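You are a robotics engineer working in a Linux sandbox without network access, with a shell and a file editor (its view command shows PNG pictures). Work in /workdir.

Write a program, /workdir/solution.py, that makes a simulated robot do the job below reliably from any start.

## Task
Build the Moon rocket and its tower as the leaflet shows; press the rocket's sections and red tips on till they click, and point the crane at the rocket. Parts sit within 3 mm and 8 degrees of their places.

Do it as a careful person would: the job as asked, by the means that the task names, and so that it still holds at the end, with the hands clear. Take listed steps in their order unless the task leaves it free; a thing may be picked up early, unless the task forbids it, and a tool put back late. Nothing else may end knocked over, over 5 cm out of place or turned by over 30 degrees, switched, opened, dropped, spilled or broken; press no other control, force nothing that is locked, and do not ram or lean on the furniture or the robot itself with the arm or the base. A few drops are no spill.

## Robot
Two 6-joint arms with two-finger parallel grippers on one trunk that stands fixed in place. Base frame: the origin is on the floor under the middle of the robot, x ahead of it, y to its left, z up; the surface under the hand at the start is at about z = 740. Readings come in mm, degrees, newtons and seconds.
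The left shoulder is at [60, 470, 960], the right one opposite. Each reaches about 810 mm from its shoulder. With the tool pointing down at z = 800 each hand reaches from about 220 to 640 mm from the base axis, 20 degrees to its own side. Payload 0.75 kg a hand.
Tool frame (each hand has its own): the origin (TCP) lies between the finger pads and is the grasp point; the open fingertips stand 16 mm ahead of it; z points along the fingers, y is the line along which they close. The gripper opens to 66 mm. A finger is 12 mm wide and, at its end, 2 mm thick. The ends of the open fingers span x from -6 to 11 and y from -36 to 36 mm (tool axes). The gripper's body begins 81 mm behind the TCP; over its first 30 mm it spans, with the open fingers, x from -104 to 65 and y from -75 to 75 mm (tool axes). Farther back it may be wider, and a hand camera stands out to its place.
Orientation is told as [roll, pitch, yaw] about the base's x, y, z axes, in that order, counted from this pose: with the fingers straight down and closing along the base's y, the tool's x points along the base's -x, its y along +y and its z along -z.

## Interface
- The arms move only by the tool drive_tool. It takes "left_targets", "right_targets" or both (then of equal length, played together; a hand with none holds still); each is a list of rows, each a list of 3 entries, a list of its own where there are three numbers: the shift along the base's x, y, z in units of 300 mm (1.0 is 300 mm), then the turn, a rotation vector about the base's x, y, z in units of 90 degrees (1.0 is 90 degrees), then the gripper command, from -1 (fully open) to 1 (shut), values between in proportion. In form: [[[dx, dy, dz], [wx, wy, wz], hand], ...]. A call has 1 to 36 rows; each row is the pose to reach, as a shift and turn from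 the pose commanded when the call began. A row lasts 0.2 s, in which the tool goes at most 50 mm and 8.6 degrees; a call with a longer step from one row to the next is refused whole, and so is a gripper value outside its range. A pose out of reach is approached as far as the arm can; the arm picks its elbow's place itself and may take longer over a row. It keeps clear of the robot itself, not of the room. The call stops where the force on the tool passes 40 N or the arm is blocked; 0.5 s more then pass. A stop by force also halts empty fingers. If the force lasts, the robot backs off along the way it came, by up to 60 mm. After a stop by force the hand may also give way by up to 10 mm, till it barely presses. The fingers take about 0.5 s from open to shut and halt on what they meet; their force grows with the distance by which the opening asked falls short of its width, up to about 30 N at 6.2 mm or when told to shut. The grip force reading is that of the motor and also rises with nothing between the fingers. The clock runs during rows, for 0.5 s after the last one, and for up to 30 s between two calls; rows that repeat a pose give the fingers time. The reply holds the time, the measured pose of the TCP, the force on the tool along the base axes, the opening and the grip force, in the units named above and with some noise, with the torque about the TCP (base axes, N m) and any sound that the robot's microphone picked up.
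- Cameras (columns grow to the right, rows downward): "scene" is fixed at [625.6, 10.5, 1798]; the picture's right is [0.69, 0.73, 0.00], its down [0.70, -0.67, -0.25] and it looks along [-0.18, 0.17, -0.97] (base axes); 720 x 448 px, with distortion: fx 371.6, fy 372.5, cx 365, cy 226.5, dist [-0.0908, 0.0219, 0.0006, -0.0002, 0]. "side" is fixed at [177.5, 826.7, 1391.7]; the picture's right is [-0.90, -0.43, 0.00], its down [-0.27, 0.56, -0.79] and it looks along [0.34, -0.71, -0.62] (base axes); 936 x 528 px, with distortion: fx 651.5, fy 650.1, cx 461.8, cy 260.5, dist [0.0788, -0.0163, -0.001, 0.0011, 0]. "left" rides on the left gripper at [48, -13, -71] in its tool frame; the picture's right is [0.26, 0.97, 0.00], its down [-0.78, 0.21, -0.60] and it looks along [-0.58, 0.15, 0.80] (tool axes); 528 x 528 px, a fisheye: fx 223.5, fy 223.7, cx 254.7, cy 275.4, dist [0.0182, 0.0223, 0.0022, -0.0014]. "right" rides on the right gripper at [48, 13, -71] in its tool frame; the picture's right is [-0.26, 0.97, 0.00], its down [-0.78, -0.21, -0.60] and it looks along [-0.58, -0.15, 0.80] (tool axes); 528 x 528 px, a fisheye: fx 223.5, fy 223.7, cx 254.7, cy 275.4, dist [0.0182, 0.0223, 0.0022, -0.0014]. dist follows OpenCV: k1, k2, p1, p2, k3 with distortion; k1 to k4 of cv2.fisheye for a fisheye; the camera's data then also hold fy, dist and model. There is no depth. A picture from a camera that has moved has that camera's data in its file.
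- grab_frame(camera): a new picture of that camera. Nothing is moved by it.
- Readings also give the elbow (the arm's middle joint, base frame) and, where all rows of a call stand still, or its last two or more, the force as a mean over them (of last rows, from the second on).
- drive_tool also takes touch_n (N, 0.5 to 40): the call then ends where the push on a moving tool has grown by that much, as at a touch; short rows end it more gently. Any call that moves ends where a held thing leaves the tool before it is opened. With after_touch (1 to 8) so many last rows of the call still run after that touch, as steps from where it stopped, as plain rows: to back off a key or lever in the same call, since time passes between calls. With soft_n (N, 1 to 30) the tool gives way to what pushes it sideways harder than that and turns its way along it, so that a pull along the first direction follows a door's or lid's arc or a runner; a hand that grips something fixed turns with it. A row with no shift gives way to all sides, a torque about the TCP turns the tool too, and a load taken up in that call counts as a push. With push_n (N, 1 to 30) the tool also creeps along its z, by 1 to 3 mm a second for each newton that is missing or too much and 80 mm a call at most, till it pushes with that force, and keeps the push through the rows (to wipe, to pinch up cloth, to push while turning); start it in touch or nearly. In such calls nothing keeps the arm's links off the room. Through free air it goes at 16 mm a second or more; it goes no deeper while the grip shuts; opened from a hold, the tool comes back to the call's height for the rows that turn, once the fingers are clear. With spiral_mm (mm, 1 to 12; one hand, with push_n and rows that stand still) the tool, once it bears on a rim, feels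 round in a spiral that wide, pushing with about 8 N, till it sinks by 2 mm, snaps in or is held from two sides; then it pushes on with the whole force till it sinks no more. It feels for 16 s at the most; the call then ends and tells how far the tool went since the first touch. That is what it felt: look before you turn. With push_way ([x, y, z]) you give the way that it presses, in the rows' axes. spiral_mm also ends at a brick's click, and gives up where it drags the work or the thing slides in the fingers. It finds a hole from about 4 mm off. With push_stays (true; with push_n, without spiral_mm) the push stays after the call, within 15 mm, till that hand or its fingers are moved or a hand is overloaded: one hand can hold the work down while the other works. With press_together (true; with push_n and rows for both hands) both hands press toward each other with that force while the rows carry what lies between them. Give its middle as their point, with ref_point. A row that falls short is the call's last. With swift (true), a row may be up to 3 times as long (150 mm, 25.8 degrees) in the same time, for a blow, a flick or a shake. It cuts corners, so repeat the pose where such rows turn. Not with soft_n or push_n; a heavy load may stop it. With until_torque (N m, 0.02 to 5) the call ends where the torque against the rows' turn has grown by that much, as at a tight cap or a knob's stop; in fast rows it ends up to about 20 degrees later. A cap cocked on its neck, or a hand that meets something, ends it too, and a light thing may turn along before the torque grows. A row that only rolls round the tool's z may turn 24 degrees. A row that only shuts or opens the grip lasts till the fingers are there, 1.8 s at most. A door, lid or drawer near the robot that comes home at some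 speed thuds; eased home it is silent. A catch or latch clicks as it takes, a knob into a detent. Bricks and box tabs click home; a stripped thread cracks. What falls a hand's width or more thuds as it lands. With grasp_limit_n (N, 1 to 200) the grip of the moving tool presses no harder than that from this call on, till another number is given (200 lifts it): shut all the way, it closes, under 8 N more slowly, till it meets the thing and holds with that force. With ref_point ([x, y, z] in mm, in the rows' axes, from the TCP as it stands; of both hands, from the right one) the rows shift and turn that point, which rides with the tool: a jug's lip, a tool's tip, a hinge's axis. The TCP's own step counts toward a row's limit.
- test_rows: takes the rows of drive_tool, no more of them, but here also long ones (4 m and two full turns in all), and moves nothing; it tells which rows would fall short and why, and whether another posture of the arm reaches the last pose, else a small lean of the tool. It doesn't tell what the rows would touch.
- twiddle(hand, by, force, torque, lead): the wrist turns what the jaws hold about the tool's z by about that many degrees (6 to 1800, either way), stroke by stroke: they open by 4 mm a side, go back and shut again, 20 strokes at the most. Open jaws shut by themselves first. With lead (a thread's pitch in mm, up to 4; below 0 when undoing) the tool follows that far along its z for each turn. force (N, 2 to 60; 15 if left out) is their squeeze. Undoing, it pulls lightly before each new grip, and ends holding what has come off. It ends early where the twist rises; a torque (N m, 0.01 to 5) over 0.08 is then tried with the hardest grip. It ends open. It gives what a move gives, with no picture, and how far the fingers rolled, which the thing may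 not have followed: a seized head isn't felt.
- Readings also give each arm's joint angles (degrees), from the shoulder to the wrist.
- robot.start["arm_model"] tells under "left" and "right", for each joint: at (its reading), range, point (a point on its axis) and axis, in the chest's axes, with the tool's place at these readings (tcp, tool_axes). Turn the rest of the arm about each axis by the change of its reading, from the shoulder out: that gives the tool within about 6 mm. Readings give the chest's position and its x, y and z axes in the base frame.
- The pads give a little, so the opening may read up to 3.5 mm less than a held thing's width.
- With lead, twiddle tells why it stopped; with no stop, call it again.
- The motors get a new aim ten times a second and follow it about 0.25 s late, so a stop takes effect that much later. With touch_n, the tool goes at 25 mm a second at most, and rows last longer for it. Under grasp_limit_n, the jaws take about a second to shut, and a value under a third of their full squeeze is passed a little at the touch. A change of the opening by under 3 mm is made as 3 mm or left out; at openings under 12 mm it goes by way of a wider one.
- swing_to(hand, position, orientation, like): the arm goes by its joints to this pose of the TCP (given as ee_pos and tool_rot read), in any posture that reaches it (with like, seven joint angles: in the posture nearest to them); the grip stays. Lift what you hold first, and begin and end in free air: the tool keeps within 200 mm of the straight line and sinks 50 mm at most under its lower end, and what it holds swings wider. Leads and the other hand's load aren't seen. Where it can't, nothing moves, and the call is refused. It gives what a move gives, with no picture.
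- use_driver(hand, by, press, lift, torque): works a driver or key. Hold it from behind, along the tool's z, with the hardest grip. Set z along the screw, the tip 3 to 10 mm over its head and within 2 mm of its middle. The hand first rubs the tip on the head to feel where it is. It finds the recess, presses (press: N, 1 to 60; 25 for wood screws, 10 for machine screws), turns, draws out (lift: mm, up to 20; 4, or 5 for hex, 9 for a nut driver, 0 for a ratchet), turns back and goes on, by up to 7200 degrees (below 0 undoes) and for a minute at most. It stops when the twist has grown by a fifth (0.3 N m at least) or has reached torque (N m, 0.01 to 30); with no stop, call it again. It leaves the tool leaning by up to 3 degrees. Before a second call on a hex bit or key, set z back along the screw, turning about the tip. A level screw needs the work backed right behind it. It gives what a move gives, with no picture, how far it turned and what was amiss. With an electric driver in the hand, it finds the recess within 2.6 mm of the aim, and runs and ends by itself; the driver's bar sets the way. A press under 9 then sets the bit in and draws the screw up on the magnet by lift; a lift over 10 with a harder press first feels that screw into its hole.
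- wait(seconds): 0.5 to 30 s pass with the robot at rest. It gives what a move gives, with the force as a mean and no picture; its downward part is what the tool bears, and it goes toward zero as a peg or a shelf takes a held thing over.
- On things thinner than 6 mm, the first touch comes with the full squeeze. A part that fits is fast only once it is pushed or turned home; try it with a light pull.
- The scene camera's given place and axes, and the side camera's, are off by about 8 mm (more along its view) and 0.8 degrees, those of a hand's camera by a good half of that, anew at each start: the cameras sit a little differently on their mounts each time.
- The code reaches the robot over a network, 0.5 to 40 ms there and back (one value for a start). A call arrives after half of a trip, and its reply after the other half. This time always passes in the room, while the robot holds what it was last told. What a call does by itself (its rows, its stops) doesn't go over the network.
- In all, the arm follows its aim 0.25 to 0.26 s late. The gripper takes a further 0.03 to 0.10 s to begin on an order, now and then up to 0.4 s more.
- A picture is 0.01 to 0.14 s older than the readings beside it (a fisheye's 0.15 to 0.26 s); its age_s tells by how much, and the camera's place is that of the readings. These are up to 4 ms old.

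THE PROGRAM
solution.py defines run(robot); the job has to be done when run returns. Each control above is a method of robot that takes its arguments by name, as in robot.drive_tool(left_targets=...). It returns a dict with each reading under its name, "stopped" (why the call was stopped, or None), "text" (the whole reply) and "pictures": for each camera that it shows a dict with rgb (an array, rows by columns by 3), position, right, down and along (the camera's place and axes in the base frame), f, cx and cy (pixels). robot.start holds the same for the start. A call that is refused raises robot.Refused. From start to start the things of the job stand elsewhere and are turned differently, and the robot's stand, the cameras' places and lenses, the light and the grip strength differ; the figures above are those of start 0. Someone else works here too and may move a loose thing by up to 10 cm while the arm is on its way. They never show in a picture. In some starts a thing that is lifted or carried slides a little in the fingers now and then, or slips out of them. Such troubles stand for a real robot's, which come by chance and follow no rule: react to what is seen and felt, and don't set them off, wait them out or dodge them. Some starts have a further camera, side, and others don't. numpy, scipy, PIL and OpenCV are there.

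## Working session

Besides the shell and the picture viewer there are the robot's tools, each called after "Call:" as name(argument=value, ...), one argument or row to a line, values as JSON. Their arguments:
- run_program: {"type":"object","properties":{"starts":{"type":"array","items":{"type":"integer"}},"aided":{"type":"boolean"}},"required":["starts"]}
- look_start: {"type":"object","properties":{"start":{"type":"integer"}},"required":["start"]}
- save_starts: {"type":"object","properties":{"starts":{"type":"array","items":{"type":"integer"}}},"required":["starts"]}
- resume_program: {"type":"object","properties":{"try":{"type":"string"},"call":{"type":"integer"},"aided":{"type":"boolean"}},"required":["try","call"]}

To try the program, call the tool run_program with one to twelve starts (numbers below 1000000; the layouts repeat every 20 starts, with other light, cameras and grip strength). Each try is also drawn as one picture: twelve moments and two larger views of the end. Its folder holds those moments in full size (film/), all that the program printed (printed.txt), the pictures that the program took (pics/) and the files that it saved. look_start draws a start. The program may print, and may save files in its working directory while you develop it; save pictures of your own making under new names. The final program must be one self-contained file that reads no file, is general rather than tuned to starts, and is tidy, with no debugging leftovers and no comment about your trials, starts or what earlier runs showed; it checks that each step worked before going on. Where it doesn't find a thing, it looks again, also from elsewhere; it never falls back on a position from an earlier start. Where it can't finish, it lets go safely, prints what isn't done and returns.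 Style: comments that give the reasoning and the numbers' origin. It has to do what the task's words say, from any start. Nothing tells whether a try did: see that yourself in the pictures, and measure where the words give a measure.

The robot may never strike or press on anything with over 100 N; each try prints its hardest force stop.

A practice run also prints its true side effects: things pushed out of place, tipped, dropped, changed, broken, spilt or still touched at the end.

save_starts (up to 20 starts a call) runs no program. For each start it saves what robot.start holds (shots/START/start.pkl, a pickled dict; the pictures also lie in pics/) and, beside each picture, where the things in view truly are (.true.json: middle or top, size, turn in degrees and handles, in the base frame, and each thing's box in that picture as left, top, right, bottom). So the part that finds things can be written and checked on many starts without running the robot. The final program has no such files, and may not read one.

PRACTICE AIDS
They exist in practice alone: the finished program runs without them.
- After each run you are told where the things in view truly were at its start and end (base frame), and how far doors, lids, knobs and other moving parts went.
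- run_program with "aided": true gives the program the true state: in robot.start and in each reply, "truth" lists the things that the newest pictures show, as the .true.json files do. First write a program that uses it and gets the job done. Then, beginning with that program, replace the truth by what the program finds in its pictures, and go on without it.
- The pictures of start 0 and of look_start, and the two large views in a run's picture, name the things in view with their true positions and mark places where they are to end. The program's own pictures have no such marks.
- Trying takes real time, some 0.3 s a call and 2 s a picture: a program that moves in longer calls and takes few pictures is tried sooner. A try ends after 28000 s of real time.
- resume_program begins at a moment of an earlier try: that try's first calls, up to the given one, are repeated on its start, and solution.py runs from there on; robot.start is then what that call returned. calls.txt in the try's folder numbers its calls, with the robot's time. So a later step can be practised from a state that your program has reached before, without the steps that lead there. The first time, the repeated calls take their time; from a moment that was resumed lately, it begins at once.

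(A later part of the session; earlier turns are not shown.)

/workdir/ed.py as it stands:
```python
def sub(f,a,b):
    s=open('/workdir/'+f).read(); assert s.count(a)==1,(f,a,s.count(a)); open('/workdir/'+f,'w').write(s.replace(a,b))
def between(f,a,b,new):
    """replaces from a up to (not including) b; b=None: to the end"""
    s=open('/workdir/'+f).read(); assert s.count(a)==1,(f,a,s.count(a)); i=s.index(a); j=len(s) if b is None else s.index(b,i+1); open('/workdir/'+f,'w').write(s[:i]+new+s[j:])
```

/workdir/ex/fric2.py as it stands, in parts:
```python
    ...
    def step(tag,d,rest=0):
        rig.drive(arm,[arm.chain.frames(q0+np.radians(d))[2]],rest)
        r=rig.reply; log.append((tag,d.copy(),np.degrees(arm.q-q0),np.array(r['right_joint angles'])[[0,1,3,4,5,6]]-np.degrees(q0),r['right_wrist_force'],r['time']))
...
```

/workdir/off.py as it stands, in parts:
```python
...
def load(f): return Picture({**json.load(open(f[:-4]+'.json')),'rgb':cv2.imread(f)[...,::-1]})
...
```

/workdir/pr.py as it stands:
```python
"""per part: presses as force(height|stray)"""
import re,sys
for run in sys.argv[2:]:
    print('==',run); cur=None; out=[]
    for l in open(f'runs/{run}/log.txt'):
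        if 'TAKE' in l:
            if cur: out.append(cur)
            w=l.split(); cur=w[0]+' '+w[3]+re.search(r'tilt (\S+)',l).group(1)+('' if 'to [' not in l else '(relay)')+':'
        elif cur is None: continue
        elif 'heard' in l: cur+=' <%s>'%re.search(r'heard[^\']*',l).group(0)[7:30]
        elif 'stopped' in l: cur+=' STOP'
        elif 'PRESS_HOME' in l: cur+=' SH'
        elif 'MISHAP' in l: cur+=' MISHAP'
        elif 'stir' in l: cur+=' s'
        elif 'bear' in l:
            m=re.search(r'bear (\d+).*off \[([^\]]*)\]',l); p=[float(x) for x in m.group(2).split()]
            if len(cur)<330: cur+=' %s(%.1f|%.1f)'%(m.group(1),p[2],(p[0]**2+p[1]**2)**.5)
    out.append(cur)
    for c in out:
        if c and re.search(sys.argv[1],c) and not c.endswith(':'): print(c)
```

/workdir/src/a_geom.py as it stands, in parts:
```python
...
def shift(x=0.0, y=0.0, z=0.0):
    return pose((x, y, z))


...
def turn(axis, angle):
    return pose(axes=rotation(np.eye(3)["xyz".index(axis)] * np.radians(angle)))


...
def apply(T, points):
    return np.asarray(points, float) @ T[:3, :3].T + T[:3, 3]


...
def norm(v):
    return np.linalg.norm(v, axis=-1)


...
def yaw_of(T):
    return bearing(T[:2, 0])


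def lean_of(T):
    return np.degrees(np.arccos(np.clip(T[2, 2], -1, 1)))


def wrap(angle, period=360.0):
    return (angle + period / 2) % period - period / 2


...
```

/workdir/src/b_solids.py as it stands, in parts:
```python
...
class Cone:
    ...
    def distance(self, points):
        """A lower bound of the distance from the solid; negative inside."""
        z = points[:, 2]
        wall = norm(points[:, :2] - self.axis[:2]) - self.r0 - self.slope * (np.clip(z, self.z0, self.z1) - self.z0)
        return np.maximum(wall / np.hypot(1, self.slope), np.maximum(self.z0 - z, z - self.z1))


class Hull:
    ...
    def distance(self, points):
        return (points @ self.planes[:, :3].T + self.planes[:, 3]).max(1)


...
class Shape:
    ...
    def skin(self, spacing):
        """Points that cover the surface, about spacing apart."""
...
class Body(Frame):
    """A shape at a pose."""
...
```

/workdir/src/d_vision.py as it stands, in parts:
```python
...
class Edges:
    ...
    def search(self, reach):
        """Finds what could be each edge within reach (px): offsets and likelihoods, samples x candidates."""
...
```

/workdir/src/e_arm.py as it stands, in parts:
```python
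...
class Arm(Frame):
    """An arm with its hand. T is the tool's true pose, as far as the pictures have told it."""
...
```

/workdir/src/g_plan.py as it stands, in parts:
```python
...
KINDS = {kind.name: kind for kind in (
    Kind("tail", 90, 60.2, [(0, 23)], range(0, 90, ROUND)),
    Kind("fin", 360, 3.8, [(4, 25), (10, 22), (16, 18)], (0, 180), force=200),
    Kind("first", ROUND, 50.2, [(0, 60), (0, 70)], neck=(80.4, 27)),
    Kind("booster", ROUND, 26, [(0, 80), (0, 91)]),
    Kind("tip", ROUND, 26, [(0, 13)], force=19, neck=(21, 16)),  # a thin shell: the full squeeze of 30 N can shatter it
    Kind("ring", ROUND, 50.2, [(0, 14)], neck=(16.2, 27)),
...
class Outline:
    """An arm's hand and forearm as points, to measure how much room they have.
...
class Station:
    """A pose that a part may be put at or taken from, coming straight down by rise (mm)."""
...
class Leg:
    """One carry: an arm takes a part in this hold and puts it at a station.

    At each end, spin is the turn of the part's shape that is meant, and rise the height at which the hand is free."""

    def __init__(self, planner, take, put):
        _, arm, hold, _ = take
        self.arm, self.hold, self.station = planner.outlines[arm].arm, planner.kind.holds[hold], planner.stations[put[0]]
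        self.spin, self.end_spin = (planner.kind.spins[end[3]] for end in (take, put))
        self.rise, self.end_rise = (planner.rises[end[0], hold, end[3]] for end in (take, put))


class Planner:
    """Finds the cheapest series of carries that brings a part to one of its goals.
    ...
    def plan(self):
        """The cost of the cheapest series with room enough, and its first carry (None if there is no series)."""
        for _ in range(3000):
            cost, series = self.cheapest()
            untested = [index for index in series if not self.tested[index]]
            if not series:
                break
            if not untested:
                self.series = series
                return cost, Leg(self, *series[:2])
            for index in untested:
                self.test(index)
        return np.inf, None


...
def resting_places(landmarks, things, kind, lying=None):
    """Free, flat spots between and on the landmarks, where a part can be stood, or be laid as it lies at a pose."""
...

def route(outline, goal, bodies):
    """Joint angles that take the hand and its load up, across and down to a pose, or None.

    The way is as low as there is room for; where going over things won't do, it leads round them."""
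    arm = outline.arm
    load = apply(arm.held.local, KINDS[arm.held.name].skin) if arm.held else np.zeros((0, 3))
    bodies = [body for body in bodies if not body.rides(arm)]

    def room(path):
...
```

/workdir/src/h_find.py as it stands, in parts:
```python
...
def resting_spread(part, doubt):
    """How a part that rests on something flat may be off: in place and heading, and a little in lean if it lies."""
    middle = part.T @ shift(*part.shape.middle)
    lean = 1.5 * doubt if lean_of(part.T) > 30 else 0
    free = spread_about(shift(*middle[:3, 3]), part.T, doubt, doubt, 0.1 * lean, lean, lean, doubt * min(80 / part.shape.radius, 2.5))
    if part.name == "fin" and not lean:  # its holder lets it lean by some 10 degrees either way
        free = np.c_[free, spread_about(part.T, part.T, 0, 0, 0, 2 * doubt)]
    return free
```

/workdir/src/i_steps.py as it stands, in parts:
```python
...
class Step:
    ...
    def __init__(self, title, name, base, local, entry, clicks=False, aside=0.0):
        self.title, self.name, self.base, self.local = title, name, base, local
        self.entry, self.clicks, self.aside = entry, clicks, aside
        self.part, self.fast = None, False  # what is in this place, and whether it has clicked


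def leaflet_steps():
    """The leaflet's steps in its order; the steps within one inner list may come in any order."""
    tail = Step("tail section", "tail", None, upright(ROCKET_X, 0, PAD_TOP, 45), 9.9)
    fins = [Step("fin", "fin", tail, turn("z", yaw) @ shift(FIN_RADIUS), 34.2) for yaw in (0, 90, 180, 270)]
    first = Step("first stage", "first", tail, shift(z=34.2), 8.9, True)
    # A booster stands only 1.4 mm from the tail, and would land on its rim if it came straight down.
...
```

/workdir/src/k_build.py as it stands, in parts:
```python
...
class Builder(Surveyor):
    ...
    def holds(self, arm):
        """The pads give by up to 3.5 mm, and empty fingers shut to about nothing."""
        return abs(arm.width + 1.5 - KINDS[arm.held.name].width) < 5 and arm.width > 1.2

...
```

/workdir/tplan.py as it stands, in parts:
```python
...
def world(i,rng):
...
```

View /workdir/shots/4/pics/000_scene.png

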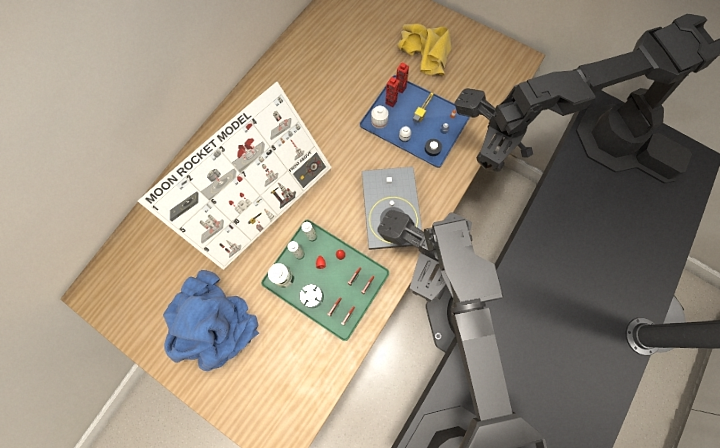

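```bash
cd /workdir; python pr.py "tip|caps|esca" 032_start48 032_start49 032_start51 | cut -c1-420; grep -n -E "pop|snap|click" runs/032_start51/log.txt | cut -c1-150
```

```text
== 032_start48
261 tip105: MISHAP
277 tip105: MISHAP
289 tip62: SH 4(-1.2|0.5) 8(-1.5|0.6) 12(-4.8|0.1) <snap> 16(-5.6|0.9) 8(-5.7|0.9) STOP 0(0.9|3.1)
317 tip12: SH 4(-0.9|1.3) 4(-1.2|1.1) 4(-1.4|1.0) 8(-2.8|0.5) 12(-3.4|0.6) <snap> 16(-4.6|0.3) 8(-4.6|0.4) STOP 0(-3.6|2.7)
523 capsule54: 4(7.3|1.6) 4(7.2|0.9) 4(7.0|0.6) 8(1.6|0.5) 0(1.9|2.2) SH STOP 4(0.0|1.1) 4(-0.1|1.1) 4(-0.1|1.0) 8(-0.6|1.4) 8(-0.6|0.8) 8(-0.8|0.6) 12(-1.5|0.5) 16(-2.0|1.3) 16(-1.9|1.0) 16(-1.9|1.0) <pop, snap> 20(-3.4|1.2) <snap> 12(-3.0|0.8) 4(-2.9|1.0) 0(-2.8|0.8)
568 escape12(relay): 4(1.9|3.4) 4(1.7|0.4) 8(1.7|0.5) 0(2.4|2.6)
592 escape24: 4(4.8|2.1) 4(3.9|1.6) 0(4.7|0.6) s SH 4(-0.3|1.2) 4(-0.5|0.9) 4(-0.5|0.8) 8(-0.7|0.4) 12(-0.9|0.5) 16(-1.0|0.6) <snap> 20(-1.9|0.1) 12(-1.9|0.3) 4(-1.9|0.6) 0(-1.8|0.4)
== 032_start49
289 tip75: 4(7.6|1.4) 4(7.7|1.2) 4(7.7|0.3) 8(2.2|1.7) 0(6.9|0.3) s SH 4(-0.1|0.3) 8(-0.4|0.3) 12(-1.0|0.4) <snap> 16(-2.2|0.7) 8(-2.3|0.5) STOP 0(0.7|0.6)
326 tip12: 4(5.2|1.3) 4(5.2|1.2) 4(5.1|1.2) 8(2.0|0.3) 0(1.6|1.1) SH 4(-1.7|1.9) 4(-3.1|1.7) 4(-3.0|1.2) 8(-6.6|1.5) 8(-10.2|2.5) 8(-14.4|2.9) 12(-21.6|3.0) 4(-23.8|2.7) 0(-24.9|3.3) 4(-0.1|0.7) 4(0.0|0.6) 8(-0.1|0.5) 12(-0.2|0.9) 12(-0.2|0.9) 12(-0.2|0.9) <snap> 16(-1.4|2.0) 8(-1.3|1.5) STOP 0(-0.7|1.3)
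516 capsule-34: 4(9.1|1.6) 4(9.1|1.7) 4(9.1|1.5) 8(9.1|1.1) 8(9.1|1.1) 8(9.1|1.1) 0(11.2|0.7) s SH 4(-0.3|2.5) 4(-2.3|0.6) 8(-7.2|1.8) 8(-11.4|2.3) 8(-17.8|2.4) 0(-21.7|2.2) <snap>
562 escape-34: 4(10.6|3.5) 4(10.2|1.7) 4(10.2|1.2) 8(10.1|1.2) 8(10.0|1.6) 8(9.8|1.4) 0(9.0|0.3) s 4(8.1|2.8) 4(7.8|0.7) 4(6.7|0.2) 8(4.4|0.0) 0(4.6|1.8) 4(7.4|2.9) 4(7.3|1.2) 4(7.0|0.5) 8(3.5|0.4) 0(3.3|1.5) SH 4(-0.5|1.4) 4(-0.7|1.3) 4(-0.8|1.2) 8(-0.7|1.0) 8(-0.7|0.7) 8(-0.8|1.3) 12(-0.9|1.5) 12(-0.9|1.2) <snap> 12(-1.8|0.4) 4(-1.7|0.2)
== 032_start51
233 tip75: SH 4(-0.3|0.1) 8(-0.9|0.7) 12(-1.0|0.6) 16(-1.0|0.6) 20(-1.2|0.5) <snap> 24(-2.1|0.3) 16(-2.0|0.3) 8(-1.9|0.2) STOP 0(2.2|1.0)
265 tip24: SH 4(-1.3|0.7) 8(-4.1|2.0) 8(-4.8|1.0) 8(-5.2|0.8) 12(-6.0|0.6) 16(-6.3|1.3) 16(-6.8|0.4) 20(-7.3|0.5) <snap> 24(-9.0|1.4) 16(-8.9|0.3) 8(-8.6|0.5) 0(-8.1|1.2)
434 capsule49: 4(8.0|0.8) 4(8.0|0.8) 4(8.0|0.9) 8(8.0|0.9) 8(8.0|0.9) 8(8.0|0.9) 0(8.5|1.6) s SH 4(-1.5|1.2) 4(-1.5|1.1) 4(-1.5|0.9) 8(-2.2|0.3) 12(-2.9|0.8) 12(-3.1|0.7) 16(-3.9|0.6) <pop, snap> 20(-5.3|0.9) <snap> 12(-5.5|0.1) 4(-5.2|0.7) 0(-4.4|0.8)
478 escape54: SH 4(-0.4|0.4) <snap> 8(-1.3|0.5) 0(-0.8|0.5)
248: 187         !! ['heard: snap']
336: 259         !! ['heard: snap']
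414: 297         !! ['heard: snap', 'stops so far: 1, the hardest at 40 N']
517: 351         !! ['heard: snap', 'stops so far: 1, the hardest at 40 N']
593: 391         !! ['heard: snap', 'stops so far: 1, the hardest at 40 N']
661: 428         !! ['heard: snap', 'stops so far: 1, the hardest at 40 N']
743: 472         !! ['heard: pop, snap', 'stops so far: 1, the hardest at 40 N']
745: 473         !! ['heard: snap', 'stops so far: 1, the hardest at 40 N']
801: 503         !! ['heard: snap', 'stops so far: 1, the hardest at 40 N']
```

```bash
cd /workdir; sed -n 232,262p runs/032_start51/log.txt | cut -c1-260; echo; sed -n 338,350p runs/032_start51/log.txt | cut -c1-300; grep -n "stopped" runs/032_start4[89]/log.txt | cut -c1-330
```

```text
 172   392   move [-0.8  1.1 -1.1] part [-1.1  1.3 11.3  0.1  0.3  0.3] F [-3.7  4.1 -0.5]
 173   393   move [ 0.5 -0.   0.4] part [ 0.5 -0.2 12.8 -0.1 -0.   0.1] F [-2.5  2.4 -1.4]
 174   395   move [1.  0.1 1.1] part [ 1.1  0.1  4.   0.  -0.   0.1] F [0.8 0.  1.4]
 175   396   grip 66.0 -> 65.9 0.1 [-0.7  0.4 -1.6]
 175   396  PRESS_HOME
 176   399   move [ 0.7  0.2 -1.1]  F [-0.7  0.1 -2.7]
 177   399   look g 0.97/62 b 0.98/97 p 0.97/340 arm [-0.2 -0.4 -0.5] | first 0.79/311 [-0.  -0.1  1.5  0.   0.  -0. ]  
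 178   400   move [ 0.5 -0.6  1.2]  F [ 3.4 -4.7 -0.7]
 179   402   grip 27 -> 27.2 0.1 [0.2 0.3 1.7]
 180   404   move [ 0.6 -0.7  2.3]  F [ 1.6 -1.9  5.1]
 181   405     bear 4 trim [0. 0.] off [ 0.2 -0.1 -0.1 -0.1 -0.1  0. ] F [ 2.9 -3.4  6.1] w 27.2
 182   407     bear 8 trim [-0.2  0.1] off [-0.4  0.4 -0.2  0.1  0.1 -0. ] F [ 1.9 -2.7  7.5] w 27.2
 183   408     bear 12 trim [ 0.2 -0.2] off [-0.4  0.4 -0.3  0.  -0.   0. ] F [ 1.4 -2.7 11.2] w 27.2
 184   409     bear 16 trim [ 0.5 -0.6] off [-1.2  1.7 -1.1  0.3  0.2 -0.1] F [-2.4  2.5 13.5] w 27.2
 185   411     bear 16 trim [ 1.4 -1.9] off [-0.7  1.2 -1.   0.3  0.2 -0.1] F [-2.8  3.5 14.1] w 27.2
 186   412     bear 16 trim [ 2.  -2.9] off [ 0.1  0.3 -0.6  0.3  0.1 -0.1] F [-3.1  3.2 13.3] w 27.2
 187         !! ['heard: snap']
 187   413     bear 20 trim [ 2.  -3.1] off [-0.4  0.1 -1.6  0.6  0.3 -0.2] F [-3.4  2.5 16.7] w 27.2
 188   415     bear 12 trim [ 1.4 -1.9] off [-0.4  0.1 -1.5  0.6  0.3 -0.1] F [-3.5  2.3  9.6] w 27.2
 189   416     bear 4 trim [ 0.6 -0.7] off [ 0.9 -0.8 -0.9  0.1 -0.1 -0.1] F [ 2.8 -4.   7.1] w 27.2
 190   418     bear 0 trim [0. 0.] off [ 0.9 -1.  -0.7 -0.  -0.1 -0.1] F [ 2.3 -3.7  1.6] w 27.2
 191   419   grip 66.0 -> 65.9 0.1 [-0.5 -0.  -0.3]
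 192   420   move [-0.3  0.7 -0.5]  F [ 0.1 -0.8 -2.2]
 192   420  CONFIRM
 193   420   look g 0.97/62 b 0.99/98 p 0.97/331 arm [-0.3 -0.1  0. ] | first 0.84/284 [ 0.1 -0.4 -0.7 -0.3 -0.4  0. ]  
 193   420 TAKE booster [529. 255. 744.] lean 0 left tilt 0 grip [ 0.  0. 80.] to booster
 194   425  travel left [531. 254. 898.] [1.9 2.7 2.4] q [-25.  36.  67.   2.  76.   4.] bias [-0.1  0.1 -0.1 -0.2  0.1 -0. ]
 195   425   look g 0.50/144 p 0.79/242 arm [0.8 0.2 1. ] | booster 0.86/66 [ 2.3  0.6  0.   0.   0.  -0. ]  
 196   427   move [-0.2 -0.4  0.8]  F [ 0.6 -0.3  1.8]
 197   427   look g 0.64/143 p 0.71/202 arm [ 0.1 -0.  -0.4] | booster 0.82/106 [-0.1 -0.2  0.   0.   0.  -0. ]  
 198   430   move [ 0.5  0.1 -0. ]  F [1.1 1.  1.7]

 260   533     bear 16 trim [0.4 1. ] off [ 0.3  0.  -2.  -0.5  0.7 -0.2] F [ 0.3 -1.5 15.1] w 8.9
 261   534     bear 8 trim [0.1 0.5] off [ 0.2  0.  -1.9 -0.4  0.6 -0.2] F [-0.6 -1.5  8.8] w 8.9
 262         !! ['stops so far: 1, the hardest at 40 N', 'stopped in row 4 (left hand): the force on the tool passed its limit at 40 N (the readings are from after the stop); the commanded pose is now the measured one']
 262   536     bear 0 trim [0. 0.] off [ 0.9  0.5  2.2 -0.3 -0.2  0. ] F [-0.9  2.   0.9] w 8.7
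 263         !! ['stops so far: 1, the hardest at 40 N']
 263   537   grip 42.0 -> 41.6 0.1 [-0.   0.3 -0.3]
 264         !! ['stops so far: 1, the hardest at 40 N']
 264   539   move [-0.4 -0.1 -3.2]  F [ 0.4  1.1 -3.5]
 264   539  CONFIRM
 265   539   look g 0.50/70 p 0.63/35 arm [-0.4  0.2 -0.2] | tip 0.98/58 [ 1.7  0.7 -0.7  0.1  0.3  0. ]  
 265   539 TAKE tip [437. 254. 744.] lean 0 left tilt 24 grip [ 0.  0. 13.] to red tip
 266         !! ['stops so far: 1, the hardest at 40 N']
 267         !! ['stops so far: 1, the hardest at 40 N']
runs/032_start48/log.txt:389: 314         !! ['stopped in row 4 (left hand): the held thing left the tool; the commanded pose is now the measured one']
runs/032_start48/log.txt:429: 349         !! ['stopped in row 4 (left hand): the held thing left the tool; the commanded pose is now the measured one']
runs/032_start48/log.txt:667: 551         !! ['stopped in row 2 (right hand): the held thing left the tool; the commanded pose is now the measured one']
runs/032_start49/log.txt:390: 323         !! ['stopped in row 4 (left hand): the held thing left the tool; the commanded pose is now the measured one']
runs/032_start49/log.txt:456: 377         !! ['stopped in row 4 (left hand): the held thing left the tool; the commanded pose is now the measured one']
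runs/032_start49/log.txt:660: 559         !! ['heard: snap', 'stopped in row 3 (right hand): the held thing left the tool; the commanded pose is now the measured one']
```

```bash
cd /workdir; grep -l "thud" runs/*/log.txt; echo; grep -E "left the tool" runs/*/log.txt | cut -c1-110; echo; grep -h -E "MISHAP" runs/0{15,16,28,32}*/log.txt | sed 's/^ *[0-9]* *//' | sort | uniq -c | sort -rn; echo; for r in runs/0{15,16,28,32}*; do python - $r <<'E'
import re,sys
out=[]
for l in open(sys.argv[1]+'/log.txt'):
    if 'TAKE' in l: n=0; name=l.split()[3]
    m=re.search(r'look.*\| (\w+) (\S+) \[([^\]]*)\]',l)
    if m and 'part [' in l:
        d=[float(x) for x in m.group(3).split()]
        if max(map(abs,d[:3]))>3.5 or max(map(abs,d[3:]))>5: out.append('%s:%s%s'%(l.split()[0],m.group(1),[round(x) for x in d]))
print(sys.argv[1],*out)
E
done
```

```text
runs/016_start22/log.txt

runs/016_start21/log.txt: 305         !! ['stopped in row 6 (left hand): the held thing left the tool; the com
runs/016_start21/log.txt: 470         !! ['stopped in row 5 (right hand): the held thing left the tool; the co
runs/028_start26/log.txt: 370         !! ['stopped in row 3 (left hand): the held thing left the tool; the com
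runs/028_start26/log.txt: 389         !! ['stopped in row 3 (left hand): the held thing left the tool; the com
runs/028_start26/log.txt: 642         !! ['stopped in row 3 (right hand): the held thing left the tool; the co
runs/032_start48/log.txt: 314         !! ['stopped in row 4 (left hand): the held thing left the tool; the com
runs/032_start48/log.txt: 349         !! ['stopped in row 4 (left hand): the held thing left the tool; the com
runs/032_start48/log.txt: 551         !! ['stopped in row 2 (right hand): the held thing left the tool; the co
runs/032_start49/log.txt: 323         !! ['stopped in row 4 (left hand): the held thing left the tool; the com
runs/032_start49/log.txt: 377         !! ['stopped in row 4 (left hand): the held thing left the tool; the com
runs/032_start49/log.txt: 559         !! ['heard: snap', 'stopped in row 3 (right hand): the held thing left t

     15 MISHAP there is no room on the way
     10 MISHAP the fin isn't where it was
      8 MISHAP the tip can't be brought to its place by either hand
      8 MISHAP the green tray isn't where it was
      7 MISHAP the red tip isn't home
      4 MISHAP the escape is nowhere to be seen
      3 MISHAP the tip isn't where it was
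      2 MISHAP the ring isn't where it was
      2 MISHAP the pad has been moved
      2 MISHAP the fin isn't home
      2 MISHAP the escape can't be brought to its place by either hand
      2 MISHAP something near the fin has been moved
      2 MISHAP something near the booster has been moved
      1 MISHAP the ring has shifted in the fingers
      1 MISHAP the pad isn't to be found
      1 MISHAP the lower tower section isn't home
      1 MISHAP the escape tower isn't home
      1 MISHAP the escape isn't where it was
      1 MISHAP the capsule isn't home
      1 MISHAP the capsule can't be brought to its place by either hand
      1 MISHAP the booster isn't where it was
      1 MISHAP the booster isn't in its place
      1 MISHAP the booster can't be brought to its place by either hand
      1 MISHAP something near the third has been moved
      1 MISHAP something near the second has been moved
      1 MISHAP something near the ring has been moved
      1 MISHAP something near the first has been moved

runs/015_start21
runs/015_start22
runs/015_start25
runs/016_start21
runs/016_start22
runs/016_start23
runs/016_start25
runs/028_start26
runs/028_start27
runs/028_start43
runs/028_start45
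runs/032_start48
runs/032_start49
runs/032_start50
runs/032_start51
```

```bash
cd /workdir; for r in runs/0{15,16,28,32}*; do python - $r <<'E'
import re,sys
out=[]; name=None; held=False
for l in open(sys.argv[1]+'/log.txt'):
    if 'TAKE' in l: name=l.split()[3]; k=0; held=False
    if 'grip 0' in l: held=True; k=0
    elif ' grip ' in l and 'TAKE' not in l: held=False
    if held and ' look' in l:
        k+=1
        for m in re.finditer(r'\| (\w+) (\S+) \[([^\]]*)\]',l):
            if m.group(1)!=name: continue
            d=[float(x) for x in m.group(3).split()]
            if k>1 and (max(map(abs,d[:3]))>2 or max(map(abs,d[3:]))>3): out.append('%s:%s#%d%s'%(l.split()[0],m.group(1),k,[round(x) for x in d]))
            break
print(sys.argv[1],*out)
E
done
```

```text
runs/015_start21
runs/015_start22 71:fin#2[0, 0, 2, 0, 0, 0] 162:fin#2[0, 0, 4, 1, 2, 0] 240:booster#2[0, 1, 3, -1, 0, 0]
runs/015_start25
runs/016_start21
runs/016_start22 356:second#2[0, 0, 4, 0, -2, 0] 356:second#3[2, 0, 7, 0, -3, 0]
runs/016_start23 322:fin#2[0, 0, 2, 0, 1, 0] 438:booster#2[0, 0, -2, 0, 0, 0]
runs/016_start25 315:tip#2[-1, 0, 0, -1, -4, 0]
runs/028_start26 421:ring#2[2, 0, 4, 0, 6, 0] 421:ring#3[2, 0, 4, 0, 6, 0]
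runs/028_start27
runs/028_start43 257:tip#3[-2, 0, -2, 0, 7, -2] 257:tip#4[-2, 0, -2, 0, 7, -2] 260:tip#5[0, 0, 1, 0, -5, -2] 288:tip#2[-1, 0, 1, 0, -6, 0]
runs/028_start45 45:tail#2[1, 0, 3, -1, 0, -3]
runs/032_start48 116:fin#2[1, 0, 2, 0, 2, 0] 418:second#2[-7, 0, 9, 0, 0, 0] 711:tower#2[2, 0, 4, 0, 0, 0]
runs/032_start49 339:tip#2[0, 0, -1, -1, -4, 0] 597:escape#5[1, 0, 1, 0, 11, 0]
runs/032_start50 169:fin#2[-1, 0, 3, 0, 0, 0]
runs/032_start51 448:capsule#2[1, 0, 0, 0, 3, 0]
```

```bash
cd /workdir; export OMP_NUM_THREADS=1; cp -r src old/src_032b; python - <<'E'
from ed import *
f='src/g_plan.py'
sub(f,'neck=(21, 16)','neck=(23, 14)')
sub(f,'''    """One carry: an arm takes a part in this hold and puts it at a station.

    At each end, spin is the turn of the part's shape that is meant, and rise the height at which the hand is free."""

    def __init__(self, planner, take, put):
        _, arm, hold, _ = take
        self.arm, self.hold, self.station = planner.outlines[arm].arm, planner.kind.holds[hold], planner.stations[put[0]]
''','''    """The first carry of a series: an arm takes a part in this hold and puts it at a station, on its way to a goal.

    At each end, spin is the turn of the part's shape that is meant, and rise the height at which the hand is free."""

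    def __init__(self, planner, series):
        take, put = series[:2]
        _, arm, hold, _ = take
        self.arm, self.hold = planner.outlines[arm].arm, planner.kind.holds[hold]
        self.station, self.goal = planner.stations[put[0]], planner.stations[series[-1][0]]
''')
sub(f,'''                self.series = series
                return cost, Leg(self, *series[:2])
''','''                return cost - self.LEG_COST, Leg(self, series)
''')
sub(f,'''        """The cost of the cheapest series with room enough, and its first carry (None if there is no series)."""''',
'''        """What the cheapest series with room enough costs beyond one easy carry, and its first carry (or None)."""''')
sub(f,'''def route(outline, goal, bodies):''','''def next_carry(outlines, landmarks, bodies, loose, goals, chance=0.0):
    """The cost of the best way to any of these goals, its first carry (None if there is no way) and its part."""
    kind, plans = KINDS[goals[0].step.name], []
    for part in (part for part in loose if part.name == kind.name):
        free = [goal for goal in goals if all(other is part or norm((other.T - goal.T)[:3, 3]) > 25 for other in loose)]
        rests = resting_places(landmarks, [body for body in bodies if body is not part], kind, part.T if lies(part) else None)
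        plans.append((*(Planner(outlines, part, free, rests, bodies, chance).plan() if free else (np.inf, None)), part))
    # A part that lies has the fewest ways to a place, so it gets first choice.
    return min(plans, key=lambda plan: (plan[1] is None, not lies(plan[2]), plan[0]))


def route(outline, goal, bodies):''')
sub('src/a_geom.py','''def wrap(angle''','''def lies(body):
    return lean_of(body.T) > 30


def wrap(angle''')
sub('src/h_find.py','lean = 1.5 * doubt if lean_of(part.T) > 30 else 0','lean = 1.5 * doubt if lies(part) else 0')

f='src/i_steps.py'
sub(f,'''        self.part, self.fast = None, False  # what is in this place, and whether it has clicked
''','''        self.part, self.fast = None, False  # what is in this place, and whether it has clicked

    def ground(self, pad):
        return self.base.part if self.base else pad

    def station(self, pad):
        return Station(self.ground(pad).T @ self.local, self.entry + 8, self)
''')
open(f,'a').write('''

def rehearse(outlines, pad, trays, loose, obstacles):
    """What each step would cost with the pad at some place, worked out on copies of the parts; 20 stands for no way."""
    loose = [Body(part.name, part.shape, part.T) for part in loose]
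    bodies, costs = [pad, *trays, *loose, *obstacles], []
    for group in leaflet_steps():
        while goals := [step.station(pad) for step in group if step.part is None]:
            cost, leg, part = next_carry(outlines, [pad, *trays], bodies, loose, goals)
            goal = leg.goal if leg else goals[0]
            goal.step.part, part.T = part, goal.T
            loose.remove(part)
            costs.append(min(cost, 20))
    return np.array(costs)
''')
E
cat > t6.py <<'E'
from tplan import *
for i in map(int,sys.argv[1:]):
  s=pickle.load(open(f'shots/{i}/start.pkl','rb')); arms=[Arm(h,s) for h in('left','right')]; O=[Outline(a) for a in arms]
  pad,trays,parts=world(i,np.random.default_rng(i)); P0=pad.T; t=time.time()
  print(i,'pad',P0[:3,3],yaw_of(P0))
  rim=pad.shape.skin(10)
  for yaw in (0,20,-20):
   for way,d in [(0,0)]+[(w,28) for w in (120,180,240)]:
    T=shift(d*np.cos(np.radians(way)),d*np.sin(np.radians(way)))@P0@turn('z',yaw)
    clear=min(b.distance(apply(T,rim)).min() for b in trays)
    if clear<3: continue
    c=rehearse(O,Body('pad',pad.shape,T),trays,parts,[])
    print('  ',yaw,way,'clear %.0f'%clear,'sum2 %.0f'%(c**2).sum(),' '.join('%.0f'%x for x in c),flush=True)
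  print('  %.0f s'%(time.time()-t))
E
(python t6.py 4 8 > /tmp/a.txt &  python t6.py 0 9 > /tmp/b.txt; wait); cat /tmp/a.txt /tmp/b.txt
```

```text
4 pad [494.  20. 740.] 128.0
   0 0 clear 17 sum2 411 0 0 0 1 1 0 0 0 2 0 1 1 1 1 1 1 0 20
   0 180 clear 17 sum2 87 0 0 0 1 1 0 0 0 2 0 1 1 1 1 1 1 0 9
   0 240 clear 19 sum2 411 0 0 0 1 1 0 0 1 2 1 1 1 1 1 1 1 0 20
   20 0 clear 29 sum2 411 0 0 0 1 1 0 0 0 2 0 1 1 1 1 1 1 1 20
   20 120 clear 6 sum2 104 0 0 0 0 0 0 0 0 2 0 1 1 1 1 1 1 2 10
   20 180 clear 29 sum2 118 0 0 0 1 1 0 0 0 2 0 1 1 1 1 1 1 1 10
   20 240 clear 29 sum2 410 0 0 0 1 2 0 0 1 2 1 0 1 0 1 1 1 1 20
   -20 0 clear 21 sum2 69 0 0 0 1 2 0 0 1 2 0 1 1 1 1 1 1 0 7
   -20 180 clear 21 sum2 34 0 0 0 1 1 0 0 0 2 0 1 1 1 1 1 1 0 5
   -20 240 clear 25 sum2 36 0 0 1 1 2 0 0 1 2 1 1 1 1 1 1 1 0 5
  78 s
8 pad [533. 130. 740.] -150.0
   0 0 clear 21 sum2 251 0 0 0 1 1 0 0 1 2 0 1 6 3 4 4 5 5 11
   0 180 clear 21 sum2 127 0 0 0 0 0 0 0 0 2 0 1 4 1 2 3 5 5 7
   0 240 clear 39 sum2 403 0 0 0 1 1 0 0 1 2 0 1 4 1 1 2 5 5 18
   20 0 clear 8 sum2 515 0 0 0 1 1 0 0 0 3 1 1 5 2 3 4 5 5 20
   20 180 clear 8 sum2 144 0 0 0 0 0 0 0 0 2 0 1 3 1 2 2 5 5 8
   20 240 clear 25 sum2 474 0 0 0 1 1 0 0 1 3 1 1 3 1 1 2 5 5 20
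   -20 0 clear 50 sum2 199 0 0 0 0 0 0 0 0 2 0 1 6 3 4 4 5 6 7
   -20 120 clear 25 sum2 180 0 0 0 0 0 0 0 0 2 0 1 6 4 4 4 5 5 6
   -20 180 clear 50 sum2 143 0 0 0 0 0 0 0 0 2 0 1 4 2 2 4 5 5 6
   -20 240 clear 67 sum2 147 0 0 0 0 0 0 0 0 2 0 1 4 1 2 2 5 6 8
  65 s
0 pad [536. 150. 740.] 18.0
   0 0 clear 17 sum2 188 0 0 1 6 8 0 0 2 1 1 0 5 2 2 4 3 3 4
   0 180 clear 17 sum2 88 0 0 1 1 1 0 0 0 1 0 0 5 2 2 4 2 3 4
   0 240 clear 41 sum2 149 0 0 1 5 6 0 0 2 1 1 0 5 2 2 4 2 2 4
   20 240 clear 18 sum2 89 0 0 0 1 1 0 0 2 1 1 0 5 2 2 4 1 1 5
   -20 0 clear 44 sum2 123 0 0 1 2 4 0 0 2 1 1 0 5 2 2 4 3 3 4
   -20 120 clear 20 sum2 112 0 0 0 1 1 0 0 0 1 0 0 5 2 2 4 4 4 4
   -20 180 clear 44 sum2 87 0 0 1 1 1 0 0 0 1 0 0 5 2 2 4 2 2 4
   -20 240 clear 68 sum2 353 0 0 1 3 16 0 0 2 1 1 0 5 2 2 4 2 2 4
  54 s
9 pad [405.  41. 740.] -158.0
   0 0 clear 28 sum2 102 0 0 0 0 0 0 0 0 1 0 0 0 0 1 1 5 5 7
   0 120 clear 50 sum2 89 0 0 0 0 0 0 0 0 1 0 0 0 1 1 1 5 4 7
   0 180 clear 29 sum2 72 0 0 0 0 0 0 0 0 1 0 0 0 0 0 1 3 4 7
   0 240 clear 7 sum2 54 0 0 0 0 0 0 0 0 1 0 0 0 0 0 0 2 3 6
   20 0 clear 13 sum2 117 0 0 0 0 0 0 0 0 1 0 0 0 0 0 1 5 5 8
   20 120 clear 35 sum2 85 0 0 0 0 0 0 0 0 1 0 0 0 0 1 1 4 4 7
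   20 180 clear 10 sum2 83 0 0 0 0 0 0 0 0 1 0 0 0 0 0 1 5 4 6
   -20 0 clear 57 sum2 50 0 0 0 0 0 0 0 0 1 0 0 0 0 1 1 1 1 7
   -20 120 clear 80 sum2 35 0 0 0 0 0 0 0 0 1 0 0 0 0 1 1 1 2 5
   -20 180 clear 57 sum2 80 0 0 0 0 0 0 0 0 1 0 0 0 0 1 1 1 1 9
   -20 240 clear 35 sum2 62 0 0 0 0 0 0 0 0 1 0 0 0 0 0 1 1 1 8
  92 s
```

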